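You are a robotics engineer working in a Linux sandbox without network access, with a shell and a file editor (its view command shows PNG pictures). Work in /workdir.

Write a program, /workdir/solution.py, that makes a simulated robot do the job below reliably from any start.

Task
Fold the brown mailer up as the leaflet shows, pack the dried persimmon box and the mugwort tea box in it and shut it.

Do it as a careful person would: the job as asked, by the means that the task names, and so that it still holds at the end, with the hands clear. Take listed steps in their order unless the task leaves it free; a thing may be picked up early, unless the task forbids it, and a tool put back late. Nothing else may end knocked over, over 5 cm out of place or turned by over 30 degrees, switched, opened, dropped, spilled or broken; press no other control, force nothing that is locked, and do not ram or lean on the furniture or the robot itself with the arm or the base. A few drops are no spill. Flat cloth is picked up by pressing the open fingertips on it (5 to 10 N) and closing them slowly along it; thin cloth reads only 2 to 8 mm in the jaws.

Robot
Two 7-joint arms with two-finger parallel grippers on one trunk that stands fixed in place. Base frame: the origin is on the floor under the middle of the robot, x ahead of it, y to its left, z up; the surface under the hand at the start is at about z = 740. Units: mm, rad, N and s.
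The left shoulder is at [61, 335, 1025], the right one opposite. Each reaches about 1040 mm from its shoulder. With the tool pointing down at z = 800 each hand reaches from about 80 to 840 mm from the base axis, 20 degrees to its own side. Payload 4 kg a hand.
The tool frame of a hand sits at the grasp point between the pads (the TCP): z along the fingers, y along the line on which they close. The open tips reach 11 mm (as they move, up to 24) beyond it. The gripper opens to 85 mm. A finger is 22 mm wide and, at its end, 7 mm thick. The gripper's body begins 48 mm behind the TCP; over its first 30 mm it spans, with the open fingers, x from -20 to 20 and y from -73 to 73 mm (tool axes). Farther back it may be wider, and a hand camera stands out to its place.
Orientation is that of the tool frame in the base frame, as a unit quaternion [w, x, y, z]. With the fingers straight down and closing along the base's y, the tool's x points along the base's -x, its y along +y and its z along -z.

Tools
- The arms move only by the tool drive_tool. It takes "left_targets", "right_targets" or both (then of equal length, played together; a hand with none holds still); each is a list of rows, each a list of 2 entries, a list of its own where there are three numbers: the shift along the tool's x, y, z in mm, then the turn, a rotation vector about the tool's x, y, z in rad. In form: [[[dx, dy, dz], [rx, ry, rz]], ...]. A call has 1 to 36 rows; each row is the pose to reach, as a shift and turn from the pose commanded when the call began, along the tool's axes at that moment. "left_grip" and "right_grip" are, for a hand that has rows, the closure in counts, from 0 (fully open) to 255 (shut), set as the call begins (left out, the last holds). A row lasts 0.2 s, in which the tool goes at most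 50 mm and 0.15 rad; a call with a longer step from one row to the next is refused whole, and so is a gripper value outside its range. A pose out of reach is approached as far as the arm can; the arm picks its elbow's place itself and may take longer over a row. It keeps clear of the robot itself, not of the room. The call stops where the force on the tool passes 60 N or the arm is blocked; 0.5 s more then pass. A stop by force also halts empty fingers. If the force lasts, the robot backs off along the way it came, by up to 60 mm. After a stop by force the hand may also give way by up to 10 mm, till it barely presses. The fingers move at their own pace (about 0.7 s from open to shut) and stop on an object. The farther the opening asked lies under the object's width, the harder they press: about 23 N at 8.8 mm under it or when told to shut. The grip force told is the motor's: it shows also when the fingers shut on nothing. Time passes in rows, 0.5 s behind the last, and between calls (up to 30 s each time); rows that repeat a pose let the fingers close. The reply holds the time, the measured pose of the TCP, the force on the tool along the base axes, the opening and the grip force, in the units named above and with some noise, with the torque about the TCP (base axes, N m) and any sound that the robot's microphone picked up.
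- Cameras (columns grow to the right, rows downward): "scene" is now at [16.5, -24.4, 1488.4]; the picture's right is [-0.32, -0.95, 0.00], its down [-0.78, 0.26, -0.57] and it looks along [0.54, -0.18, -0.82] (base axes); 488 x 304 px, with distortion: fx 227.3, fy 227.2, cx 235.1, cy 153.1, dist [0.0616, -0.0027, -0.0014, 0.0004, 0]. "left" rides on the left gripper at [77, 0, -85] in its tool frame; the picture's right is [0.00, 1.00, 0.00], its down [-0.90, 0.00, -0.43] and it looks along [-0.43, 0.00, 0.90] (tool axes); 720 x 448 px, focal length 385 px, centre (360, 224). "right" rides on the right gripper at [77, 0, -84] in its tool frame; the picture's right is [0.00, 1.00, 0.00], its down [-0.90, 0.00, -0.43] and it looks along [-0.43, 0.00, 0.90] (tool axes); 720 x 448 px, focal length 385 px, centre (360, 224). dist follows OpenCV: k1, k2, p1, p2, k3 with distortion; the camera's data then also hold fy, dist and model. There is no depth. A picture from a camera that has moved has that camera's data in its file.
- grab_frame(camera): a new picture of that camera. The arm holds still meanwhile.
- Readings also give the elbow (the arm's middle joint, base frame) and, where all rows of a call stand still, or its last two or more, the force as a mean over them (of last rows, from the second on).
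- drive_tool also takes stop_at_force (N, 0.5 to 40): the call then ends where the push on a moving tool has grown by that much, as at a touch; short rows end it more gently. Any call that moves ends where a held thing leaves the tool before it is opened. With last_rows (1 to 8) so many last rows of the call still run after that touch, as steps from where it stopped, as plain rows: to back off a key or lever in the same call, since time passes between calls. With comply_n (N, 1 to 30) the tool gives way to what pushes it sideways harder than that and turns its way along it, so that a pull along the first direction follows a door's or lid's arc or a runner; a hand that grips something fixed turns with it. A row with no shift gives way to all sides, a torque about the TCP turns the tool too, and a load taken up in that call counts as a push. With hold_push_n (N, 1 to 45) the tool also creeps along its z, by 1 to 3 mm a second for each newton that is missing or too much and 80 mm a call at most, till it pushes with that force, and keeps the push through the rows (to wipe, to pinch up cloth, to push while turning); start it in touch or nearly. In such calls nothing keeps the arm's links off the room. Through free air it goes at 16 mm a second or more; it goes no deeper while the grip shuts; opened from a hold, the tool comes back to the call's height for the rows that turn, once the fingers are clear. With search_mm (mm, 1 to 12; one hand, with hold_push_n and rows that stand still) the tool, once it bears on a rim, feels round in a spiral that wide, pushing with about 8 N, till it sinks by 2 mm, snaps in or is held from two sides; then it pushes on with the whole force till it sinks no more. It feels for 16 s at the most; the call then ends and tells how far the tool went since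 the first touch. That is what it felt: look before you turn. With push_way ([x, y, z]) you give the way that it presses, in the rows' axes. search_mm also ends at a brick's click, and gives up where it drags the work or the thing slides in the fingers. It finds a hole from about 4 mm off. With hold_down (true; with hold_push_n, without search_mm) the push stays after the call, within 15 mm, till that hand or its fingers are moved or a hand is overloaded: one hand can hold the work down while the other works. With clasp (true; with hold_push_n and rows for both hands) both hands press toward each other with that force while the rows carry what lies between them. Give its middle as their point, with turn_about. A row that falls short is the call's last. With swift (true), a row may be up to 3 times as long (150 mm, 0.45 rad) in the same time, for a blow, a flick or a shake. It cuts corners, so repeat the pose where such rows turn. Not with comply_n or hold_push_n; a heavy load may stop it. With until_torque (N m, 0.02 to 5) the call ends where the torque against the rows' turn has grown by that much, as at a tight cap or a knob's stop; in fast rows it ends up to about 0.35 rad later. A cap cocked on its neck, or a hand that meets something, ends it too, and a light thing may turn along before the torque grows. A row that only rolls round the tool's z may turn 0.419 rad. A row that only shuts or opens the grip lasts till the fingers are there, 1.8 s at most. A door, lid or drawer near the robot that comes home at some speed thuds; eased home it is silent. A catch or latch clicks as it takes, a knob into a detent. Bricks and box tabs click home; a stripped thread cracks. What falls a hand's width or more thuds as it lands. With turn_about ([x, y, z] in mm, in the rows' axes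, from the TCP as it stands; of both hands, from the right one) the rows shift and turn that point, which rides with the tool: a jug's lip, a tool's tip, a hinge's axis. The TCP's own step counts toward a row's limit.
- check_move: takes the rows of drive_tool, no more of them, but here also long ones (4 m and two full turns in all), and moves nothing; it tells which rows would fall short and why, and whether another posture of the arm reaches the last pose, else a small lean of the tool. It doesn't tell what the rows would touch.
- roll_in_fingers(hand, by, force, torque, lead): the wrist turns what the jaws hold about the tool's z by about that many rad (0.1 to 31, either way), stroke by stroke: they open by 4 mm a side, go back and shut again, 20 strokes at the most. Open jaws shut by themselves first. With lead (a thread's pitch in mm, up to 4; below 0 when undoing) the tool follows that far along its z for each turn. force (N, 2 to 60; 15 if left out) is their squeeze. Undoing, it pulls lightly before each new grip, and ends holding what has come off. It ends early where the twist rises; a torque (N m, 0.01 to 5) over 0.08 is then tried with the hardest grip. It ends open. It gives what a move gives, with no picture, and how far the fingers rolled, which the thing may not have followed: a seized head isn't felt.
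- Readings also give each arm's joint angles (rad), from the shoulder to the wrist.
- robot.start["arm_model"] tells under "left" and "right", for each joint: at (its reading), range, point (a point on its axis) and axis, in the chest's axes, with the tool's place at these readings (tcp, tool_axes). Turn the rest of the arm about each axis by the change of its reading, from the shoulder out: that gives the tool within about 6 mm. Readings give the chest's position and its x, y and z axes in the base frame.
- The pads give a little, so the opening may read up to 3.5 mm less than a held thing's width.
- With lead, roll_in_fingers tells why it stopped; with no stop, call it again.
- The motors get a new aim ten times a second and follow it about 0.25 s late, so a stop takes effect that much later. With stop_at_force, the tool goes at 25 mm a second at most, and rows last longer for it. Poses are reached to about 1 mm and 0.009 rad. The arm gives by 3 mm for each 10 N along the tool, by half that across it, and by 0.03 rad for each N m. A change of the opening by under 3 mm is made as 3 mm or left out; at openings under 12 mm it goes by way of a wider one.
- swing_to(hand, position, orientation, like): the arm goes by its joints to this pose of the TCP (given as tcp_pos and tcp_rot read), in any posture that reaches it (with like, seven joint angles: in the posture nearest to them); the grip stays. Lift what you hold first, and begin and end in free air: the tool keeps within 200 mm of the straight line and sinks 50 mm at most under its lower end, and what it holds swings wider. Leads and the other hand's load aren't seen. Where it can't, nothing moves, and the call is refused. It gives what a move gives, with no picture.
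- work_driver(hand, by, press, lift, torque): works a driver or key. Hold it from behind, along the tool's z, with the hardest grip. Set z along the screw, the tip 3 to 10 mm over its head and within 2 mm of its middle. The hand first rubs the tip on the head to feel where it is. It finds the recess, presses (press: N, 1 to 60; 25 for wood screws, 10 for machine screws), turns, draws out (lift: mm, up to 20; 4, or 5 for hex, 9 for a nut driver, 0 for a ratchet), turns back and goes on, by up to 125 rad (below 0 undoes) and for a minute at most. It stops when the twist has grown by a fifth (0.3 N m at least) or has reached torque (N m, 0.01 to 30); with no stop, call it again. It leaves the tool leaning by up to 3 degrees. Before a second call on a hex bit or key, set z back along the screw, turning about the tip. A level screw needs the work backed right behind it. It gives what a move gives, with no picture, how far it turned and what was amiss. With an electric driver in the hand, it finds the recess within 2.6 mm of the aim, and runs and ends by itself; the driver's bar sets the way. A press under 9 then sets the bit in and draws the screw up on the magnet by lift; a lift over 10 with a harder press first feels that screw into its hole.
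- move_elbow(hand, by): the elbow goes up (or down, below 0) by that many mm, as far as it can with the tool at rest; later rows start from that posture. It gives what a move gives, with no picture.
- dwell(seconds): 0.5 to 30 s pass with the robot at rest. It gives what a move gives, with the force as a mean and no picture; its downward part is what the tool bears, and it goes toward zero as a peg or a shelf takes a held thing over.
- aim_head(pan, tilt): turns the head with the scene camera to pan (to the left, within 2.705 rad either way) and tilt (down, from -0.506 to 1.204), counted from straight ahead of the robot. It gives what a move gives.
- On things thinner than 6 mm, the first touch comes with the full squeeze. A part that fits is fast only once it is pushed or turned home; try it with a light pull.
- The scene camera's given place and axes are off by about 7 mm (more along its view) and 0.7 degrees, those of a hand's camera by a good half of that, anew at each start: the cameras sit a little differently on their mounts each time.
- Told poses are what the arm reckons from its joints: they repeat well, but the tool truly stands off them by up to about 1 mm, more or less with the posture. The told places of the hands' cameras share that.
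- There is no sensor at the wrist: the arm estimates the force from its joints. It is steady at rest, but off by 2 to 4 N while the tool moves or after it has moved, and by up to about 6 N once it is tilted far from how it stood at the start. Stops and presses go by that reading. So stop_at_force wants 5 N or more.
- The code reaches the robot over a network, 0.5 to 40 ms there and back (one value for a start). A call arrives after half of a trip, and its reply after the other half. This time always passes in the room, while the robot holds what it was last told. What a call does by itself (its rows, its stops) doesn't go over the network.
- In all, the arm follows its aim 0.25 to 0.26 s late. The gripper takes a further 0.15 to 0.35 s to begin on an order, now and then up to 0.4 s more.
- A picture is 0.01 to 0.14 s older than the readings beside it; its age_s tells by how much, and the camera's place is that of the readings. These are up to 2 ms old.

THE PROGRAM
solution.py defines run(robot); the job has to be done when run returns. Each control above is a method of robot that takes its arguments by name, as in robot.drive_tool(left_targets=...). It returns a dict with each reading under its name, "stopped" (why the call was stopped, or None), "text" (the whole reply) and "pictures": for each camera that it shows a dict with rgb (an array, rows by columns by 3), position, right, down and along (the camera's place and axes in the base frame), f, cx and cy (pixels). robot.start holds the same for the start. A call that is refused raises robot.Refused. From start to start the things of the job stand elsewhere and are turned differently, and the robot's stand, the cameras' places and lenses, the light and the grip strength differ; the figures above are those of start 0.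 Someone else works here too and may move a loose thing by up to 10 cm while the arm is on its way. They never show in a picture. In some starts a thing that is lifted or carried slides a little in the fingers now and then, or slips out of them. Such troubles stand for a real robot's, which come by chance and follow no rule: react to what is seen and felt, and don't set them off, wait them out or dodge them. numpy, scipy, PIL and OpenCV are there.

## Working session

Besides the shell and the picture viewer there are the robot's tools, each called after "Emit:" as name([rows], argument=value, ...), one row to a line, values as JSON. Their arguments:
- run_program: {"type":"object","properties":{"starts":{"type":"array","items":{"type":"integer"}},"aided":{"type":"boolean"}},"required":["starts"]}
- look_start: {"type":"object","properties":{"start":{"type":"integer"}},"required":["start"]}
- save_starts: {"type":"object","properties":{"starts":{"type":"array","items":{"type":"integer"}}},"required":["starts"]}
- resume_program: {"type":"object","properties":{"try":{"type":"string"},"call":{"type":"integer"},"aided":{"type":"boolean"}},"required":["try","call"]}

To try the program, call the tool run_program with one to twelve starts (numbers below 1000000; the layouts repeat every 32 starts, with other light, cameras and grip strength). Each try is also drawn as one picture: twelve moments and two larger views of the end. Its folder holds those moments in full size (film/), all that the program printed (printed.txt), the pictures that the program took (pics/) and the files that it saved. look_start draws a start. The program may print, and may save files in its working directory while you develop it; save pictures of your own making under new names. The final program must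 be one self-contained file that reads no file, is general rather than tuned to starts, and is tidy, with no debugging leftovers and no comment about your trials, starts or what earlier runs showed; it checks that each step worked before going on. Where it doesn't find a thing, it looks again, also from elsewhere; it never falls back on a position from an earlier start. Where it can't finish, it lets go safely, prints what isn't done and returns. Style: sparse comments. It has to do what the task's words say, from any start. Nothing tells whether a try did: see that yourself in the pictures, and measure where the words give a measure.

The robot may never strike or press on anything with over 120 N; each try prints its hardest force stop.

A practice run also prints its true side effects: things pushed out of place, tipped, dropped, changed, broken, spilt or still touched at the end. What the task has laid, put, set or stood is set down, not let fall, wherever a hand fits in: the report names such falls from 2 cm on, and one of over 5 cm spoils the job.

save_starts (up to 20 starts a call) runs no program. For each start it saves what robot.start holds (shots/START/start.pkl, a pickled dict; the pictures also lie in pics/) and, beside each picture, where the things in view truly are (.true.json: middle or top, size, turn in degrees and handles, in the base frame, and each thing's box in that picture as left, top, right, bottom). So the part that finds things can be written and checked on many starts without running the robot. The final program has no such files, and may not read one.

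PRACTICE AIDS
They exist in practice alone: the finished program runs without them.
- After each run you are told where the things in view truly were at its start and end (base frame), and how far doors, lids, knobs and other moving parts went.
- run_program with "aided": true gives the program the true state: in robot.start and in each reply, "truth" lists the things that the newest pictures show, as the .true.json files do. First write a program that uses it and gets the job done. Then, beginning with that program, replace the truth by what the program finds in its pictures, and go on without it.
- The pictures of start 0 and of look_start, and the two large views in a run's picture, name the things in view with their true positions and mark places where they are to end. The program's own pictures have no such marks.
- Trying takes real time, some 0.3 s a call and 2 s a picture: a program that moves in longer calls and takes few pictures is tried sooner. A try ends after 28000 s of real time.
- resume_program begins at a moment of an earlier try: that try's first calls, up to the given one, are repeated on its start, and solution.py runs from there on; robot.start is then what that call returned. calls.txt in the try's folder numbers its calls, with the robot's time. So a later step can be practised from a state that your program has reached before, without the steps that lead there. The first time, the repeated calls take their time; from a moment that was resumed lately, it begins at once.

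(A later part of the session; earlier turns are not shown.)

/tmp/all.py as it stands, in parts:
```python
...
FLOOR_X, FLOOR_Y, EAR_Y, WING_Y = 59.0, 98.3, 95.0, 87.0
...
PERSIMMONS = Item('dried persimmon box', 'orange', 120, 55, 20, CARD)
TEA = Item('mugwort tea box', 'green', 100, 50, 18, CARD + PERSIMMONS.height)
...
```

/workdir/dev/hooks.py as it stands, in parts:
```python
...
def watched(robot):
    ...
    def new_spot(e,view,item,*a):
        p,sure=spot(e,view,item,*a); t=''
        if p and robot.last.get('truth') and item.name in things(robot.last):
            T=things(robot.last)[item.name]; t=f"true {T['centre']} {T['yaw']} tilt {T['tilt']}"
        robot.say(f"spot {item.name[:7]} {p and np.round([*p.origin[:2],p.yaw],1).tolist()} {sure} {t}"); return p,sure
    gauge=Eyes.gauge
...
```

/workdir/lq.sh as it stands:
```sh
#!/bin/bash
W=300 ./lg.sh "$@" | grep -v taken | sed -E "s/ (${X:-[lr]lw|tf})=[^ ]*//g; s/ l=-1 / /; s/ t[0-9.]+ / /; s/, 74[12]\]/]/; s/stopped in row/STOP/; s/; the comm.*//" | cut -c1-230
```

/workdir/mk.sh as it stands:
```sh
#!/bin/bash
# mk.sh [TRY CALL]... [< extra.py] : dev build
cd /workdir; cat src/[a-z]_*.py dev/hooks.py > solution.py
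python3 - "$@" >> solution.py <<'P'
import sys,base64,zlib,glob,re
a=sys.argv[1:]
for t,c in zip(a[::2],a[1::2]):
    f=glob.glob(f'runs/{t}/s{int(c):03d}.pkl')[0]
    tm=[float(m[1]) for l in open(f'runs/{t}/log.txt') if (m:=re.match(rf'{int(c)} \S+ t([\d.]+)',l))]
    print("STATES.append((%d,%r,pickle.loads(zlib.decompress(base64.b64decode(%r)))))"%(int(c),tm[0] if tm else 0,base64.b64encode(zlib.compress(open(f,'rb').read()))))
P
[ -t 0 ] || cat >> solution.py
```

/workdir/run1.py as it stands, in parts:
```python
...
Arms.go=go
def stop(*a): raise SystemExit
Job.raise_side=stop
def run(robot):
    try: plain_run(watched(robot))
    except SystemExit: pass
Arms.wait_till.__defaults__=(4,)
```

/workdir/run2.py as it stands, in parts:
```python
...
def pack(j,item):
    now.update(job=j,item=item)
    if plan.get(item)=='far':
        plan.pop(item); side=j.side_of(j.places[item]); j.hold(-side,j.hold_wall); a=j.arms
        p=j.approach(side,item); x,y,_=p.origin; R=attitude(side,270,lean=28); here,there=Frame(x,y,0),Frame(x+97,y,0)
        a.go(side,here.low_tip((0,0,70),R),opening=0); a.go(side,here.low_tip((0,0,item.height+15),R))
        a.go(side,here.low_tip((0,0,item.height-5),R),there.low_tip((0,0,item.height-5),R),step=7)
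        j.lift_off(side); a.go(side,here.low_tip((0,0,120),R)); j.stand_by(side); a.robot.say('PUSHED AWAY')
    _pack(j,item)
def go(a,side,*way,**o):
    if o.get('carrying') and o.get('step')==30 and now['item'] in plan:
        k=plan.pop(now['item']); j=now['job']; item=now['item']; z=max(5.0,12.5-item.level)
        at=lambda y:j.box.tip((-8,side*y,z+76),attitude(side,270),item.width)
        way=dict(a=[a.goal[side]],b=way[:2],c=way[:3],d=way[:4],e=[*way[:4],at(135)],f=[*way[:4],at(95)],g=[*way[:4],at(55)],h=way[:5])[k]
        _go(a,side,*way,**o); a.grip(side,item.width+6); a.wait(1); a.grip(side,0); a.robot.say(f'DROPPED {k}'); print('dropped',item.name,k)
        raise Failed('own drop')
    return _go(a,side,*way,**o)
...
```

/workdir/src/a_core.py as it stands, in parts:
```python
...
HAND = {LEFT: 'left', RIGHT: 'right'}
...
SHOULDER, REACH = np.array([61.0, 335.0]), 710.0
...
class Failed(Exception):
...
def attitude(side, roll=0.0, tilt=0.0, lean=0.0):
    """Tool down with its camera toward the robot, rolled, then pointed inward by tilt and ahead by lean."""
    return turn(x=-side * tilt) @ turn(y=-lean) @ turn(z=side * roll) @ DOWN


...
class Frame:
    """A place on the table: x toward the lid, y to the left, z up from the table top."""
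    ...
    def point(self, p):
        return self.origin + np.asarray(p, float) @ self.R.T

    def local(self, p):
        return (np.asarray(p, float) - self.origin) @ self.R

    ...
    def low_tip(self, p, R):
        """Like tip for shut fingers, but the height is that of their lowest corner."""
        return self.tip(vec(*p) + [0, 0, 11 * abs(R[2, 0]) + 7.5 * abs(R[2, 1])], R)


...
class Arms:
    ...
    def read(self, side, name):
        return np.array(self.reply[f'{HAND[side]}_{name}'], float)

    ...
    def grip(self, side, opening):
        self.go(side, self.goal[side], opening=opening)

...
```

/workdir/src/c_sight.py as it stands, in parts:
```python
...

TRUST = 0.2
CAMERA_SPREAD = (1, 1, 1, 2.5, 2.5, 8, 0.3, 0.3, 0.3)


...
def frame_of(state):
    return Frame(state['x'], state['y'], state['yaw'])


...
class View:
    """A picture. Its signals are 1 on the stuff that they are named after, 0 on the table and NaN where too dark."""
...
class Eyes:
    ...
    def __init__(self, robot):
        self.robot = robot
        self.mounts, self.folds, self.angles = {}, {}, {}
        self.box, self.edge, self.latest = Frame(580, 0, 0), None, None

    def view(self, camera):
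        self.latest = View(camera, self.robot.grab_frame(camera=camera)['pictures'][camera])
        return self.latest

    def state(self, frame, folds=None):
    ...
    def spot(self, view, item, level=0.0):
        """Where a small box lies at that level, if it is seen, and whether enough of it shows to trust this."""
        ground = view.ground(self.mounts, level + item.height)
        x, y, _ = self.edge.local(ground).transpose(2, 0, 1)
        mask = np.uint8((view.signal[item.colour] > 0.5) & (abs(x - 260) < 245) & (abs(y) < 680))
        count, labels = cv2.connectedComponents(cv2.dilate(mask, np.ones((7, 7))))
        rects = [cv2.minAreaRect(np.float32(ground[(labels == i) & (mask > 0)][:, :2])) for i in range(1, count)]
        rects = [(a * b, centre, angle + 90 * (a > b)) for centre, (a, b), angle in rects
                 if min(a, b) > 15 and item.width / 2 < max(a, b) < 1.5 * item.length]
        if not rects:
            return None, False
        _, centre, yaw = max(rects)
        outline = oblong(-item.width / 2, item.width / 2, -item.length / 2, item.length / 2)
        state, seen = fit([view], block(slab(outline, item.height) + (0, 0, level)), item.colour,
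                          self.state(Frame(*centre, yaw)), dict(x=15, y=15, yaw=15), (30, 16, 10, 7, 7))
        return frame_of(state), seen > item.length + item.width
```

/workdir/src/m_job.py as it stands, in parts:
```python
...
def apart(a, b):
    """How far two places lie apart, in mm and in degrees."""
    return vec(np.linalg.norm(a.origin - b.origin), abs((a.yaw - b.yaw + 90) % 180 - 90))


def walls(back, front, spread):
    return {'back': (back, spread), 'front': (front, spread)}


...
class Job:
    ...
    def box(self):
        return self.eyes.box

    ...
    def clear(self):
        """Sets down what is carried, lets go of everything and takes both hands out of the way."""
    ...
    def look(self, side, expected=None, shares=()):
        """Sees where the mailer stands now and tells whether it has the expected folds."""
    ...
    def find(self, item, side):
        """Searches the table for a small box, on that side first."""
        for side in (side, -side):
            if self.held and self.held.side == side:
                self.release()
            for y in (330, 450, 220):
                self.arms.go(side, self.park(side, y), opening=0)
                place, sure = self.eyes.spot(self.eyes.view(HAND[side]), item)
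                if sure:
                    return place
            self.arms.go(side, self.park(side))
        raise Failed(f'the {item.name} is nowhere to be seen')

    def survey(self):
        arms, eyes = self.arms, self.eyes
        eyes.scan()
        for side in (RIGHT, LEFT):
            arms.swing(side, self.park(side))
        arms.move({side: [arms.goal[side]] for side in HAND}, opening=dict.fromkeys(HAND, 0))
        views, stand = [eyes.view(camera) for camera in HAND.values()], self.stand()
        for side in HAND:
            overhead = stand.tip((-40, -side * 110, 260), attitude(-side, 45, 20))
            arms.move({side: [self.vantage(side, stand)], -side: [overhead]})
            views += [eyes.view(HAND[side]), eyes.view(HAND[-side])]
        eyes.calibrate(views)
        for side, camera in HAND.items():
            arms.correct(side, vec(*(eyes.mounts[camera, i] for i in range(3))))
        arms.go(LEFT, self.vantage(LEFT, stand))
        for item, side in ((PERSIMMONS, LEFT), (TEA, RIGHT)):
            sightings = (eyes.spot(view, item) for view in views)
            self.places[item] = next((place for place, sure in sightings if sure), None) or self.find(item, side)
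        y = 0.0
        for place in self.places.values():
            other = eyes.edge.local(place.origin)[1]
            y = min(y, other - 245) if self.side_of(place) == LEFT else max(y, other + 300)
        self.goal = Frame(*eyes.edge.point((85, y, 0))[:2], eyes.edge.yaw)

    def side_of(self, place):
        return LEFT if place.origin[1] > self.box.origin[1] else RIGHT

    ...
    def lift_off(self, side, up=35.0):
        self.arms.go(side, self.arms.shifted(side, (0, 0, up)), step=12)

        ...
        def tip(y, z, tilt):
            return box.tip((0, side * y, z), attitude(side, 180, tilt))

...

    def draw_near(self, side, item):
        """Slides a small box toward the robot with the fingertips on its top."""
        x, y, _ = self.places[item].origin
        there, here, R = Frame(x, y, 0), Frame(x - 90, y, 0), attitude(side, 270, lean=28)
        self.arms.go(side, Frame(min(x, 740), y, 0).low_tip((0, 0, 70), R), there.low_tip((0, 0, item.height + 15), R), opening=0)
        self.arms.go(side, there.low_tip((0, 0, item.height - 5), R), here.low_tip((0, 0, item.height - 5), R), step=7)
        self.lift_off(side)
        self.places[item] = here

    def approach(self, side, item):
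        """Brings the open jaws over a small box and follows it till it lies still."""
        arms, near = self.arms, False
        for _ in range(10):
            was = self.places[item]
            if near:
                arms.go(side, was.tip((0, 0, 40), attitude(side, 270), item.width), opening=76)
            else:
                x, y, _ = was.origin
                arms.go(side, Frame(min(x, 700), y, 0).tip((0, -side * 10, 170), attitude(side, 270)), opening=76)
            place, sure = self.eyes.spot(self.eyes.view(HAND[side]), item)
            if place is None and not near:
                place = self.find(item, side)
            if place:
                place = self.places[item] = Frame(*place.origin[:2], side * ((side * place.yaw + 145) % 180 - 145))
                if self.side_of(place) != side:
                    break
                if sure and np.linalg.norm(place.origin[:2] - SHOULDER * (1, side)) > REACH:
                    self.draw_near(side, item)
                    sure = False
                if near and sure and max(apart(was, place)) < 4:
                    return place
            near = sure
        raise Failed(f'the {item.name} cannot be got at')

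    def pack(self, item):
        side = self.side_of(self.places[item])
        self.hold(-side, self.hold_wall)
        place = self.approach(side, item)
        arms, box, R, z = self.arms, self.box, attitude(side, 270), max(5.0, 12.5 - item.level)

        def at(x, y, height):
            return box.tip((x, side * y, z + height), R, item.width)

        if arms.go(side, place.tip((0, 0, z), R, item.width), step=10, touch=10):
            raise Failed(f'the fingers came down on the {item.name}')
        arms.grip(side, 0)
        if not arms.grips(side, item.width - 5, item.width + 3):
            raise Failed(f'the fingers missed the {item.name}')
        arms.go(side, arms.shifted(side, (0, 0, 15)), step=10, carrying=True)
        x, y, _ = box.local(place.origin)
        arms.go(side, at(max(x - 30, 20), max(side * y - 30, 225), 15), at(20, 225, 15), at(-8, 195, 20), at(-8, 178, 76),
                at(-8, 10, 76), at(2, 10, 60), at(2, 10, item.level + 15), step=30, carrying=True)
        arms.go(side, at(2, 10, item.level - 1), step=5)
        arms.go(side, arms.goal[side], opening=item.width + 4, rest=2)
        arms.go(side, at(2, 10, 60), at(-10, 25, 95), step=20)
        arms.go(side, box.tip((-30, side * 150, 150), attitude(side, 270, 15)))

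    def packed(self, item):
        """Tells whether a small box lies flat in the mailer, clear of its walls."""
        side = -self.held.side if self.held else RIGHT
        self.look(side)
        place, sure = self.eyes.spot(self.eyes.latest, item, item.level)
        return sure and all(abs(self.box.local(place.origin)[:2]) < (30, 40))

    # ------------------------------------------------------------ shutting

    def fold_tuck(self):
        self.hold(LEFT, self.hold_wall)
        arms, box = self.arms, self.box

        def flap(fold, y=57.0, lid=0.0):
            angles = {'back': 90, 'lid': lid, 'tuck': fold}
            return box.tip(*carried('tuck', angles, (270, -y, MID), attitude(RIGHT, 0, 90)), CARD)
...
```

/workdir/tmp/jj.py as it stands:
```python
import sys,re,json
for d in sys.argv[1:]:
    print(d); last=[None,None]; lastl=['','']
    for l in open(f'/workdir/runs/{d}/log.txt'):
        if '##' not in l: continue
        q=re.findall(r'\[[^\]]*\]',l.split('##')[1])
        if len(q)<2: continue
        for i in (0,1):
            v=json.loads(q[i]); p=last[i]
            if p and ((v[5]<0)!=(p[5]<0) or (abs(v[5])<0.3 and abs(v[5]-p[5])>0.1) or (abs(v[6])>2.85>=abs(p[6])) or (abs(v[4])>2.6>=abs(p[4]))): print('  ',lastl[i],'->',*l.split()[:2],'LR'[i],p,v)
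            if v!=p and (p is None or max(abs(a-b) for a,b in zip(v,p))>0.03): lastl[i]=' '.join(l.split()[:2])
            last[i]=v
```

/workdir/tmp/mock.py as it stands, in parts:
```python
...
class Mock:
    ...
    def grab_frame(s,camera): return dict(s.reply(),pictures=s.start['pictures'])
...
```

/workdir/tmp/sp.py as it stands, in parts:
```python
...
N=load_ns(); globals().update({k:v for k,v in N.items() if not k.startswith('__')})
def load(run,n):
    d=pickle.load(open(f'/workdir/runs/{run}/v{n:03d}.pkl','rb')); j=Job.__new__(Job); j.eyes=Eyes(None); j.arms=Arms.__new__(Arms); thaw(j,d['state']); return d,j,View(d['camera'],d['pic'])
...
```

```bash
cd /workdir && for s in 57 63 66 56; do echo $s; awk '/DROPPED [efg]/{f=1} f' runs/067_start$s/log.txt | grep '>> spot' | head -5 | cut -c1-130; done; grep -h 'peel:836' runs/067_*/log.txt | sed -E 's/ t[0-9.]+//; s/ o0.*//' | awk '{print $5,$7,$8}' | tr '\n' ';'; grep -c 'roll_side:983' runs/067_*/log.txt | tr '\n' ' '; grep -c 'roll_side:987' runs/067_*/log.txt | tr '\n' ' '; grep -h gauge runs/067_*/log.txt | tr '\n' ';';  python3 tmp/jj.py $(cd runs; ls -d 067_*) | cut -c1-170| head -40
```

```text
57
287 >> spot mugwort [551.5, -30.5, 93.6] False true [535.0, -40.0, 803.0] -86.0 tilt 56
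297 >> spot mugwort None False 
299 >> spot mugwort None False 
301 >> spot mugwort None False 
303 >> spot mugwort [537.2, -6.5, 95.2] False true [534.0, -41.0, 803.0] -86.0 tilt 55
63
233 >> spot dried p None False 
243 >> spot dried p None False 
245 >> spot dried p None False 
247 >> spot dried p None False 
249 >> spot dried p [516.8, 19.7, 92.1] False true [511.0, 47.0, 787.0] -89.0 tilt 37
66
219 >> spot dried p None False 
229 >> spot dried p [473.0, -1.8, 63.9] False true [503.0, 34.0, 785.0] -89.0 tilt 34
231 >> spot dried p [510.8, 37.6, -7.8] False true [501.0, 33.0, 785.0] -88.0 tilt 33
233 >> spot dried p [497.0, 21.7, 9.7] False true [503.0, 33.0, 785.0] -88.0 tilt 33
235 >> spot dried p [508.0, 28.2, -5.9] False true [502.0, 33.0, 784.0] -88.0 tilt 33
56
284 >> spot mugwort [515.1, -134.3, 5.1] True true [517.0, -143.0, 780.0] -86.0 tilt 42
294 >> spot mugwort None False 
296 >> spot mugwort [517.3, -151.9, 4.5] True true [518.0, -154.0, 749.0] -86.0 tilt 0
298 >> spot mugwort [516.9, -151.1, 4.5] True true [518.0, -154.0, 749.0] -86.0 tilt 0
300 >> spot mugwort [516.5, -152.1, 4.6] True true [518.0, -154.0, 749.0] -86.0 tilt 0
1.2] -7 3];-1.1] 10 5];-0.7] -5 3];1.4] -8 2];-0.9] 8 2];-0.6] -7 4];1.2] -6 4];-0.8] 9 4];-0.6] -7 3];1.7] -8 5];-0.4] 8 6];-0.1] -9 5];1.8] -7 3];-0.6] 5 2];-0.1] -6 6];1.0] -6 3];-0.7] 9 4];-0.8] -6 3];2.2] -9 4];-0.4] 8 3];0.1] -9 4];1.1] -7 3];-0.8] 8 3];-0.6] -8 6];2.8] -7 6];-0.4] 8 3];0.7] -6 2];0.3] -9 0];-0.4] 6 4];-1.4] -10 -1];2.7] -9 7];-0.5] 7 3];0.8] -8 7];1.2] -5 2];-0.7] 7 2];-0.8] -8 5];runs/067_start55/log.txt:1 runs/067_start56/log.txt:0 runs/067_start57/log.txt:0 runs/067_start58/log.txt:9 runs/067_start59/log.txt:6 runs/067_start60/log.txt:1 runs/067_start61/log.txt:1 runs/067_start62/log.txt:2 runs/067_start63/log.txt:4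 runs/067_start64/log.txt:1 runs/067_start66/log.txt:1 runs/067_start70/log.txt:3 runs/067_start55/log.txt:0 runs/067_start56/log.txt:0 runs/067_start57/log.txt:0 runs/067_start58/log.txt:0 runs/067_start59/log.txt:1 runs/067_start60/log.txt:0 runs/067_start61/log.txt:0 runs/067_start62/log.txt:0 runs/067_start63/log.txt:0 runs/067_start64/log.txt:0 runs/067_start66/log.txt:0 runs/067_start70/log.txt:0 376 >> gauge 89;381 >> gauge 89;350 >> gauge 90;359 >> gauge 88;358 >> gauge 88;332 >> gauge 88;353 >> gauge 89;417 >> gauge 89;361 >> gauge 87;067_start55
   85 fold_ears:909 -> 86 fold_ears:918 L [-0.815, 1.021, -0.885, 2.164, -0.62, 0.403, 0.724] [-0.768, 1.208, -0.864, 2.152, -0.597, 0.253, 0.803]
067_start56
067_start57
067_start58
067_start59
067_start60
067_start61
   235 approach:1021 -> 237 pack:1279 R [0.049, 0.963, 0.094, 1.121, -0.091, 1.059, -1.522] [0.037, 0.679, 0.037, 1.78, -0.08, 0.192, -1.504]
   238 pack:1279 -> 239 pack:1280 R [0.028, 0.754, 0.026, 1.796, -0.091, 0.103, -1.494] [0.038, 0.93, 0.052, 1.424, -0.113, 0.298, -1.482]
   245 draw_near:1010 -> 246 draw_near:1011 R [-0.045, 0.899, -0.089, 1.431, 0.195, 0.332, -1.735] [-0.005, 0.792, -0.016, 1.789, 0.173, 0.066, -1.744]
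067_start62
   206 approach:1021 -> 208 pack:1279 L [0.112, 0.897, 0.187, 1.279, -0.175, 0.986, -1.414] [0.133, 0.632, 0.157, 1.892, -0.524, 0.157, -1.1]
   208 pack:1279 -> 209 pack:1279 L [0.133, 0.632, 0.157, 1.892, -0.524, 0.157, -1.1] [0.068, 0.703, 0.063, 1.911, -0.539, 0.051, -1.068]
   209 pack:1279 -> 210 pack:1280 L [0.068, 0.703, 0.063, 1.911, -0.539, 0.051, -1.068] [0.14, 0.878, 0.202, 1.56, -0.545, 0.257, -1.122]
067_start63
067_start64
   88 fold_ears:918 -> 89 fold_ears:919 L [-0.801, 1.152, -0.771, 2.154, -0.716, 0.356, 0.963] [-0.749, 1.19, -0.838, 2.164, -0.763, 0.255, 0.958]
067_start66
067_start70
```

```bash
cd /workdir && cat tmp/sp.py | head -40; cat tmp/data.py | head -50; grep -E 'roll_side:98' runs/067_start58/log.txt runs/067_start59/log.txt -h | sed -E 's/ ##.*//; s/ (bw|fw|l|[lr][fb]e|[lr]lw)=[^ ]*//g; s/ t[0-9.]+//; s/ [LR]\[-[23][0-9.]+ -?20[^o]*o0\/[0-9]+//; s/ M\[.*\] -?[0-9]+ 0//' | cut -c1-140
```

```text
import sys; sys.path.insert(0,'/workdir/tmp')
from data import *
N=load_ns(); globals().update({k:v for k,v in N.items() if not k.startswith('__')})
def load(run,n):
    d=pickle.load(open(f'/workdir/runs/{run}/v{n:03d}.pkl','rb')); j=Job.__new__(Job); j.eyes=Eyes(None); j.arms=Arms.__new__(Arms); thaw(j,d['state']); return d,j,View(d['camera'],d['pic'])
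if __name__=='__main__':
    ims=[]
    for run,n in(('054_start4',207),('054_start25',213)):
        d,j,v=load(run,n); im=np.ascontiguousarray(d['pic']['rgb'][...,::-1]); ims+=[im,cv2.cvtColor(np.uint8(np.nan_to_num(v.signal['orange'])*255),cv2.COLOR_GRAY2BGR)]
    sheet(ims,2,(720,448))
import pickle,glob,json,re,numpy as np,cv2
def load_ns(parts='abcm'):
    ns={'__name__':'sol'}
    src=''.join(open(f).read() for f in sorted(glob.glob('/workdir/src/[a-z]_*.py')) if f.split('/')[-1][0] in parts)+open('/workdir/dev/hooks.py').read()
    exec(compile(src,'all.py','exec'),ns); open('/tmp/all.py','w').write(src); return ns
def true_angles(truth):
    t=truth.get('things',truth) if isinstance(truth,dict) else truth; out={}
    for x in t:
        if 'now' not in x: continue
        n=x['name'].replace('brown mailer ',''); s=1 if n.startswith('left') else -1 if n.startswith('right') else 0
        k={'front wall':'front','back wall':'back','lid':'lid','tuck flap':'tuck','front ear':'front ear','back ear':'back ear','outer wall':'outer','wall top':'top','inner wall':'inner','lid wing':'wing'}[n.split(' ',1)[1] if s else n]
        out[(k,s) if s else k]=x['now']
    return out
def looks(run):
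    log=[l for l in open(f'/workdir/runs/{run}/log.txt')]; out=[]; step=''
    for l in log:
        n,f=l.split()[:2]; f=f.split(':')[0]
        if f not in('look','press','let_go','bear','unhand','run','finish'): step=f
        if ' tNone' in l:
            try: d=pickle.load(open(f'/workdir/runs/{run}/v{int(n):03d}.pkl','rb'))
            except Exception: continue
            d['n']=int(n); d['step']=step; d['true']=true_angles(d['truth']); out.append(d)
    return out
def short(a): return ' '.join((k[:2] if isinstance(k,str) else 'LR'[k[1]<0]+''.join(w[0] for w in k[0].split()))+'=%.0f'%v for k,v in a.items() if abs(v)>0.7)
def overlay(N,v,pic,shape,st,signal='card',zoom=1):
    im=cv2.resize(np.ascontiguousarray(pic['rgb'][...,::-1]),None,fx=zoom,fy=zoom,interpolation=cv2.INTER_CUBIC); sl=shape(st); w,n=v.outline(sl,st)
    if len(w):
        uv=v.project(w@np.vstack(sl),st); g=v.edges(signal,uv,n,3)
        for p,d in zip(uv,g): cv2.circle(im,tuple(np.int32(((p+0.5)*zoom-0.5)*8)),10,(0,0,255) if np.isnan(d) else (0,255,0) if abs(d)<1 else (0,255,255),-1,cv2.LINE_AA,3)
    return im
def sheet(ims,cols,size,path='/workdir/tmp/a.png'):
    ims=[cv2.resize(i,size,interpolation=cv2.INTER_AREA) for i in ims]
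    while len(ims)%cols: ims.append(ims[0]*0)
    cv2.imwrite(path,np.vstack([np.hstack(ims[i:i+cols]) for i in range(0,len(ims),cols)]))
141 roll_side:980 L[0.6 95.3 10.8] F[0 1 4] o9/44 liw=110 low=90 lwt=70 
142 roll_side:982 L[1.5 94.1 10.3] F[-9 6 29] o9/44 liw=109 low=90 lwt=71 
143 roll_side:983 L[1.7 94.0 10.1] F[-9 6 29] o9/44 liw=108 low=90 lwt=73 
144 roll_side:983 L[1.9 93.9 9.8] F[-8 6 29] o9/44 liw=105 low=90 lwt=75 
145 roll_side:983 L[2.2 93.8 9.5] F[-8 6 29] o9/44 liw=103 low=90 lwt=77 
146 roll_side:983 L[2.4 93.7 9.3] F[-6 5 28] o9/44 liw=102 low=90 lwt=79 
147 roll_side:983 L[2.6 93.6 9.0] F[-5 6 28] o9/44 liw=100 low=90 lwt=80 heard: click, click
148 roll_side:984 L[0.3 94.4 9.3] F[-1 1 1] o9/44 liw=100 low=90 lwt=80 
186 roll_side:980 R[0.2 -95.3 9.9] F[-1 0 3] o9/40 liw=86 lwt=93 riw=110 row=90 rwt=70 
187 roll_side:982 R[1.2 -94.7 9.6] F[-11 -6 35] o9/40 liw=86 lwt=93 riw=109 row=90 rwt=71 
188 roll_side:983 R[1.4 -94.6 9.2] F[-10 -5 34] o9/40 liw=86 lwt=93 riw=106 row=90 rwt=74 
189 roll_side:983 R[1.7 -94.5 8.7] F[-9 -5 33] o9/40 liw=86 lwt=93 riw=103 row=90 rwt=77 
190 roll_side:983 R[1.9 -94.4 8.3] F[-10 -5 33] o9/40 liw=86 lwt=93 riw=101 row=90 rwt=80 
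191 roll_side:983 R[2.2 -94.3 8.2] F[-8 -4 30] o9/40 liw=86 lwt=93 riw=100 row=90 rwt=80 heard: click, click
192 roll_side:984 R[1.0 -94.8 8.3] F[-1 -1 5] o9/40 liw=86 lwt=93 riw=100 row=90 rwt=80 
147 roll_side:980 L[0.1 95.3 10.0] F[-1 -2 3] o9/17 liw=110 low=90 lwt=70 
148 roll_side:982 L[2.2 94.4 2.5] F[-4 1 19] o9/17 liw=106 low=90 lwt=74 
149 roll_side:983 L[2.3 94.4 2.0] F[-3 1 18] o9/17 liw=103 low=90 lwt=77 
150 roll_side:983 L[2.3 94.6 2.0] F[-3 1 19] o9/16 liw=102 low=90 lwt=79 
151 roll_side:983 L[2.4 94.5 1.9] F[-3 1 17] o9/17 liw=101 low=90 lwt=79 
152 roll_side:983 L[2.5 94.4 1.8] F[-2 1 17] o9/17 liw=101 low=90 lwt=79 
153 roll_side:983 L[2.5 94.4 1.8] F[-2 1 18] o9/16 liw=101 low=90 lwt=79 
154 roll_side:983 L[2.6 94.3 1.8] F[-2 1 19] o9/16 liw=101 low=90 lwt=79 
155 roll_side:984 L[0.2 94.8 2.1] F[0 -1 1] o9/17 liw=101 low=90 lwt=79 
156 roll_side:987 L[0.2 95.0 2.2] F[0 0 3] o14/0 liw=101 low=90 lwt=78 
157 roll_side:988 L[-0.3 95.0 10.3] F[0 -1 0] o14/0 liw=101 low=90 lwt=78 
158 roll_side:980 L[-0.3 95.1 10.0] F[-1 -1 2] o9/21 liw=101 low=90 lwt=79 
159 roll_side:982 L[1.9 93.9 4.8] F[-5 2 23] o9/20 liw=98 low=90 lwt=82 heard: click, click
160 roll_side:984 L[0.0 94.9 4.9] F[0 -2 2] o9/20 liw=98 low=90 lwt=82 
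198 roll_side:980 R[0.2 -95.0 9.8] F[0 -1 1] o9/21 liw=86 lwt=93 riw=107 row=90 rwt=73 
199 roll_side:982 R[2.1 -94.5 4.7] F[-5 -5 24] o9/21 liw=86 riw=99 row=90 rwt=82 heard: click, click
200 roll_side:984 R[1.2 -94.8 4.8] F[1 -1 2] o9/21 liw=86 riw=99 row=90 rwt=82 
```

```bash
cd /workdir/tmp && cat > sp4.py <<'P'
from sp import *
import sys
real=N['fit']; got=[]
def fit(*a,**k):
    r=real(*a,**k); got.append(r[1]); return r
N['fit']=fit
for run in sys.argv[1:]:
    prev=''; out=[]
    for l in open(f'/workdir/runs/{run}/log.txt'):
        if re.match(r'\d+ \w+:',l) and 'tNone' not in l: prev=l.split()[1]
        if '>> spot' in l and prev.startswith('approach:1021') | prev.startswith('approach:1019') | prev.startswith('approach:102'):
            n=int(l.split()[0]); it=PERSIMMONS if 'dried' in l else TEA
            try: d,j,v=load(run,n)
            except Exception: continue
            got.clear(); p,s=j.eyes.spot(v,it)
            if got: out.append(f"{it.name[0]}{prev[-2:]}:{got[-1]/(2*(it.length+it.width)):.2f}"+('T' if 'tilt 0' not in l else ''))
    print(run,' '.join(out))
P
python3 sp4.py $(cd ../runs; ls -d 067_*) 2>&1 | cut -c1-330
```

```text
067_start55 d24:1.09 d21:0.96 d24:1.11 d21:0.91 m24:1.08 m21:0.93 m24:1.07 m21:1.07
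067_start56 d24:1.06 d21:1.11 d24:0.87 d21:1.09 m24:1.03 m21:0.90 m24:1.10 m21:0.92
067_start57 d24:1.09 d21:0.91 d24:0.64 d21:0.93 m24:1.10 m21:0.88
067_start58 d24:1.11 d21:0.94 d24:1.07 d24:1.09 d21:0.99 m24:1.10 m21:0.92 m24:1.10 m24:1.10 m21:0.92
067_start59 d24:1.06 d21:0.77 d24:1.09 d24:1.11 d21:1.09 m24:1.10 m21:0.93
067_start60 d24:1.10 d21:0.91 d24:0.93 d21:1.07 m24:1.10 m21:0.88
067_start61 d24:1.09 d21:0.91 m24:1.07 m21:0.88 m24:1.10 m24:1.07 m21:0.92
067_start62 d24:1.10 d21:0.93 d24:1.06 d21:0.96 m24:1.10 m21:0.93 m24:0.55 m21:0.90
067_start63 d24:1.06 d21:0.96
067_start64 d24:1.09 d21:0.91 d24:0.47T d24:0.47T d24:0.63T d21:0.37T d24:0.49T d24:0.63T d21:0.37T d24:0.49T d24:0.63T d21:0.37T d24:0.53T d21:0.97 d21:1.06 m24:1.10 m21:0.90 m24:1.03 m21:0.93
067_start66 d24:1.10 d21:0.96 d24:0.17T d24:0.50T d24:0.43T d24:0.43T d24:0.47T d24:0.41T d24:0.49T d24:0.44T d24:0.49T d24:0.44T d24:0.46T d24:0.50T d24:0.50T d24:0.41T d24:0.49T d24:0.47T d24:0.49T d24:0.47T d24:0.47T d24:0.51T d24:0.51T d21:0.36T d24:0.60T d21:0.09T d24:0.46T d24:0.44T d24:0.50T d24:0.51T d21:0.41T d24:0.46T
067_start70 d24:1.11 d21:1.09 d24:1.09 d21:1.09 m24:1.08 m21:0.93 m24:1.07 m24:1.03 m21:0.93
```

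```bash
cd /workdir && cp -r src tmp/src_v064 && python3 - <<'P'
s=open('src/c_sight.py').read()
s=s.replace('"""Where a small box lies at that level, if it is seen, and whether enough of it shows to trust this."""','"""Where a small box lies flat at that level, if it is seen, and what share of its outline bears this out."""')
s=s.replace("            return None, False\n","            return None, 0.0\n")
s=s.replace("return frame_of(state), seen > item.length + item.width","return frame_of(state), seen / (2 * item.length + 2 * item.width)")
s=s.replace("TRUST = 0.2\n","TRUST = 0.2\nSURE, WHOLE = 0.5, 0.8\n")
s=s.replace("self.box, self.edge, self.latest = Frame(580, 0, 0), None, None","self.box, self.edge = Frame(580, 0, 0), None")
s=s.replace("""        self.latest = View(camera, self.robot.grab_frame(camera=camera)['pictures'][camera])
        return self.latest
""","""        return View(camera, self.robot.grab_frame(camera=camera)['pictures'][camera])
""")
open('src/c_sight.py','w').write(s)

s=open('src/m_job.py').read()
s=s.replace("""                place, sure = self.eyes.spot(self.eyes.view(HAND[side]), item)
                if sure:
                    return place
""","""                place, share = self.eyes.spot(self.eyes.view(HAND[side]), item)
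                if share > SURE:
                    return place
""")
s=s.replace("next((place for place, sure in sightings if sure), None)","next((place for place, share in sightings if share > SURE), None)")
a=s.index("    def draw_near"); b=s.index("    def pack(self")
s=s[:a]+'''    def draw_near(self, side, item):
        """Slides a small box toward the robot with the fingertips on its top."""
        x, y, _ = self.places[item].origin

        def at(x, z):
            R = attitude(side, 270, lean=np.interp(x, (690, 830), (0, 28)))
            return Frame(x, y, 0).low_tip((0, 0, item.height + z), R)

        self.arms.go(side, at(700, 50), at(x, 15), opening=0)
        self.arms.go(side, *(at(x - way, -5) for way in (0, 30, 60, 90)), step=7)
        self.lift_off(side)
        self.places[item] = Frame(x - 90, y, 0)

    def dislodge(self, side, item):
        """Pushes a small box that leans on a side wall off it, toward its lower end."""
        x, y, _ = self.box.local(self.places[item].origin)
        start, end = (150, 60) if abs(y) < FLOOR_Y else (50, 140)

        def at(y, z):
            return self.box.tip((np.clip(x, -25, 10), side * y, z), attitude(side, 270))

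        self.places[item] = Frame(*self.box.point((x, side * 190, 0))[:2], 0)
        self.arms.go(side, at(220, 150), at(start, 150), at(start, 110), opening=0)
        if not self.arms.go(side, at(start, 69), step=5, touch=8):
            self.arms.go(side, at(end, 69), step=5, touch=12)
        self.lift_off(side, 70)

    def approach(self, side, item):
        """Brings the open jaws over a small box and follows it till it lies still."""
        arms, near = self.arms, False
        for _ in range(10):
            was = self.places[item]
            if all(abs(self.box.local(was.origin)[:2]) < (FLOOR_X + 20, FLOOR_Y - 5 + item.length / 2)):
                self.dislodge(side, item)
                break
            if near:
                arms.go(side, was.tip((0, 0, 40), attitude(side, 270), item.width), opening=76)
            else:
                x, y, _ = was.origin
                arms.go(side, Frame(min(x, 700), y, 0).tip((0, -side * 10, 170), attitude(side, 270)), opening=76)
            place, share = self.eyes.spot(self.eyes.view(HAND[side]), item)
            if place is None and not near:
                place = self.find(item, side)
            sure = share > SURE
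            if place:
                place = self.places[item] = Frame(*place.origin[:2], side * ((side * place.yaw + 145) % 180 - 145))
                if self.side_of(place) != side:
                    break
                if sure and np.linalg.norm(place.origin[:2] - SHOULDER * (1, side)) > REACH:
                    self.draw_near(side, item)
                    sure = False
                if near and sure and max(apart(was, place)) < 4:
                    return place
            near = sure
        raise Failed(f'the {item.name} cannot be got at')

'''+s[b:]
a=s.index("        arms.go(side, at(2, 10, 60), at(-10, 25, 95), step=20)"); b=s.index("    # ------------------------------------------------------------ shutting")
s=s[:a]+'''        arms.go(side, at(2, 10, 60), at(-10, 25, 95), step=20)

    def packed(self, item):
        """Tells whether a small box lies flat in the mailer, clear of its walls."""
        side = self.side_of(self.places[item]) if not self.held else -self.held.side
        above, aside = (self.box.tip((x, side * y, 170), attitude(side, 270)) for x, y in ((-15, 10), (-30, 180)))
        self.arms.go(side, *([above] if self.held else [aside, above]))
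        self.arms.grip(side, 76)
        place, share = self.eyes.spot(self.eyes.view(HAND[side]), item, item.level)
        self.arms.go(side, aside)
        self.look(side)
        self.places[item] = place or self.places[item]
        return share > WHOLE and all(abs(self.box.local(place.origin)[:2]) < (30, 40))

'''+s[b:]
open('src/m_job.py','w').write(s)
s=open('dev/hooks.py').read()
s=s.replace('1).tolist()} {sure} {t}")','1).tolist()} {sure:.2f} {t}")')
open('dev/hooks.py','w').write(s)
P
grep -n "latest" src/*.py tmp/mock.py; sed -n 1,60p tmp/mock.py
```

```text
import sys,os,pickle,numpy as np,json
np.set_printoptions(precision=2,suppress=True,linewidth=150)
G={}; exec(open('/workdir/src/core0.py').read(),G); exec(open('/workdir/src/kin0.py').read(),G)
class Mock:
    class Refused(Exception): pass
    def __init__(s,n):
        s.start=pickle.load(open(f'/workdir/shots/{n}/start.pkl','rb')); s.start['truth']=json.load(open(f'/workdir/shots/{n}/pics/000_scene.true.json'))
        s.A={h:G['Arm'](G['ARM_MODEL'][h]) for h in('left','right')}
        s.q={h:np.array(s.start[h+'_joint angles']) for h in s.A}; s.n=0; s.t=0
        s.c={h:(np.array(s.start[h+'_tcp_pos']),G['q2R'](s.start['%s_tcp_rot'%h])) for h in s.A}; s.o={h:85. for h in s.A}; s.hook=None
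    def reply(s):
        d=dict(s.start,truth=s.start.get('truth')); d['text']=''; d['stopped']=None; d['time']=round(s.t,1); s.n+=1
        for h in s.A: d[h+'_tcp_pos']=s.c[h][0].tolist(); d[h+'_tcp_rot']=G['R2q'](s.c[h][1]); d[h+'_joint angles']=s.q[h].tolist(); d[h+'_opening']=s.o[h]
        return d
    def where(s):
        fr=sys._getframe(2)
        while fr.f_code.co_name in('move','go','grip','wait','call','press','let_go'): fr=fr.f_back
        return f'{fr.f_code.co_name}:{fr.f_lineno}'
    def drive_tool(s,**k):
        n=max(len(k.get(h+'_targets',[])) for h in s.A); s.t+=0.5+0.2*n; base=dict(s.c); worst={h:(9,0) for h in s.A}
        for h in s.A:
            if h+'_grip' in k: s.o[h]=85*(1-k[h+'_grip']/255)
        for i in range(n):
            for h in s.A:
                if h+'_targets' not in k: continue
                d,w=k[h+'_targets'][i]; p0,R0=base[h]; new=(p0+R0@d,R0@G['rv'](w))
                assert np.linalg.norm(new[0]-s.c[h][0])<50 and np.linalg.norm(G['lg'](new[1].T@s.c[h][1]))<0.15,s.where()
                s.c[h]=new; s.q[h],e=s.A[h].ik(*s.c[h],s.q[h],24,0.15); m=s.A[h].margin(s.q[h])
                worst[h]=min(worst[h],(m.min() if e<1 else -1,int(m.argmin())+1))
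            if s.hook: s.hook(s,s.where())
        for h in s.A:
            if worst[h][0]<0.12: print('!!!',s.n+1,s.where(),h,'margin %.2f joint %d'%worst[h],s.c[h][0],s.q[h])
        return s.reply()
    def swing_to(s,hand,position,orientation,like):
        s.c[hand]=(np.array(position),G['q2R'](orientation)); s.q[hand],e=s.A[hand].ik(*s.c[hand],like,80,0.15); (e>1 or s.A[hand].margin(s.q[hand]).min()<0.2) and print('swing',hand,s.q[hand],round(e,1)); s.t+=3; return s.reply()
    def grab_frame(s,camera): return dict(s.reply(),pictures=s.start['pictures'])
    def dwell(s,seconds): s.t+=seconds; return s.reply()
    def __getattr__(s,n): return lambda **k:s.reply()
def simulate(n,upto=99,shift=None,first=0):
    ns={'__name__':'sol'}; src=''.join(open(f'/workdir/src/{f}.py').read() for f in('a_core','b_model','c_sight','m_job'))+open('/workdir/dev/hooks.py').read(); exec(compile(src,'solution.py','exec'),ns)
    m=Mock(n); T=ns['things'](m.start); F=ns['Frame']; Eyes=ns['Eyes']; Arms=ns['Arms']; true=ns['true_frame'](m.start)
    Eyes.view=lambda e,c:None
    def scan(e): e.box=true
    def calibrate(e,v): e.edge=F(470 if T['mugwort tea box']['centre'][0]>700 else 420,0,0); e.mounts={(c,i):0 for c in('left','right') for i in range(9)}
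    def spot(e,v,it,level=0):
        if level: return e.box,True
        t=T[it.name]; d=shift if shift and e.folds else (0,0,0); return F(t['centre'][0]+d[0],t['centre'][1]+d[1]*np.sign(t['centre'][1]),t['yaw']+90+d[2]),True
    Eyes.scan,Eyes.calibrate,Eyes.spot=scan,calibrate,spot; Eyes.track=lambda e,v,x,s:e.folds.update(x) or True
    Eyes.gauge=lambda *a:90
    Arms.grips=lambda *a:True; ns["Job"].tabs_home=lambda *a:True; Arms.lag=lambda *a:np.array([0,0,7.])
    j=ns['Job'](m)
    for i,(w,a,c) in enumerate(j.steps()):
        if i<upto and (i<2 or i>=first): j.attempt(a,c)
    return m
if __name__=='__main__':
    for n in sys.argv[2:]:
        print('start',n); m=simulate(int(n),int(sys.argv[1])); print('calls',m.n,'time',round(m.t))
```

```bash
cd /workdir && python3 - <<'P'
s=open('src/m_job.py').read()
a=s.index("    def packed(self"); b=s.index("    # ------------------------------------------------------------ shutting")
s=s[:a]+'''    def packed(self, item):
        """Tells whether a small box lies flat in the mailer; only then does its whole outline fit from above."""
        side = self.side_of(self.places[item])
        self.arms.go(side, self.box.tip((-18, side * 15, 170), attitude(side, 270)))
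        place, share = self.eyes.spot(self.eyes.view(HAND[side]), item, item.level)
        self.arms.go(side, self.box.tip((-30, side * 160, 170), attitude(side, 270, 15)))
        self.look(side)
        if place and share > WHOLE and all(abs(self.box.local(place.origin)[:2]) < (30, 40)):
            return True
        self.places[item] = place or self.places[item]
        return False

'''+s[b:]
open('src/m_job.py','w').write(s)
s=open('tmp/mock.py').read()
s=s.replace("return e.box,True","return e.box,1").replace("d[2]),True","d[2]),1").replace("np.array([0,0,7.])","np.array([0,0,9.])")
open('tmp/mock.py','w').write(s)
P
python3 tmp/mock.py 99 0 3 5 2>&1 | cut -c1-200 | tail -30
python3 - <<'P'
import re
s=open('/workdir/run2.py').read()
a=s.index('PLAN='); b=s.index('plan={}')
s=s[:a]+"""PLAN={(568,-170):('f','far'),(565,-83):('g','e'),(602,36):('far','f'),(600,-165):('far','far'),(607,-15):('far','g'),(545,-153):('e','f'),
      (594,-39):('h','far'),(568,-63):('g','g'),(612,-33):('g','b'),(563,-145):('e','h'),(534,-104):('f','a'),(598,-187):('far','e')}
"""+s[b:]
s=s.replace("R=attitude(side,270,lean=28); here,there","R=attitude(side,270,lean=12); here,there").replace("there.low_tip((0,0,item.height-5),R)","there.low_tip((0,0,item.height-5),attitude(side,270,lean=26))")
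s+="""
def stop(*a): raise SystemExit
Job.fold_tuck=stop
_run=run
def run(robot):
    try: _run(robot)
    except SystemExit: print('both packed')
"""
open('/workdir/run2.py','w').write(s)
P
./mk.sh < run2.py && python3 -c "import solution"
```

```text
start 0
calls 270 time 624
start 3
calls 270 time 625
start 5
calls 270 time 626
```

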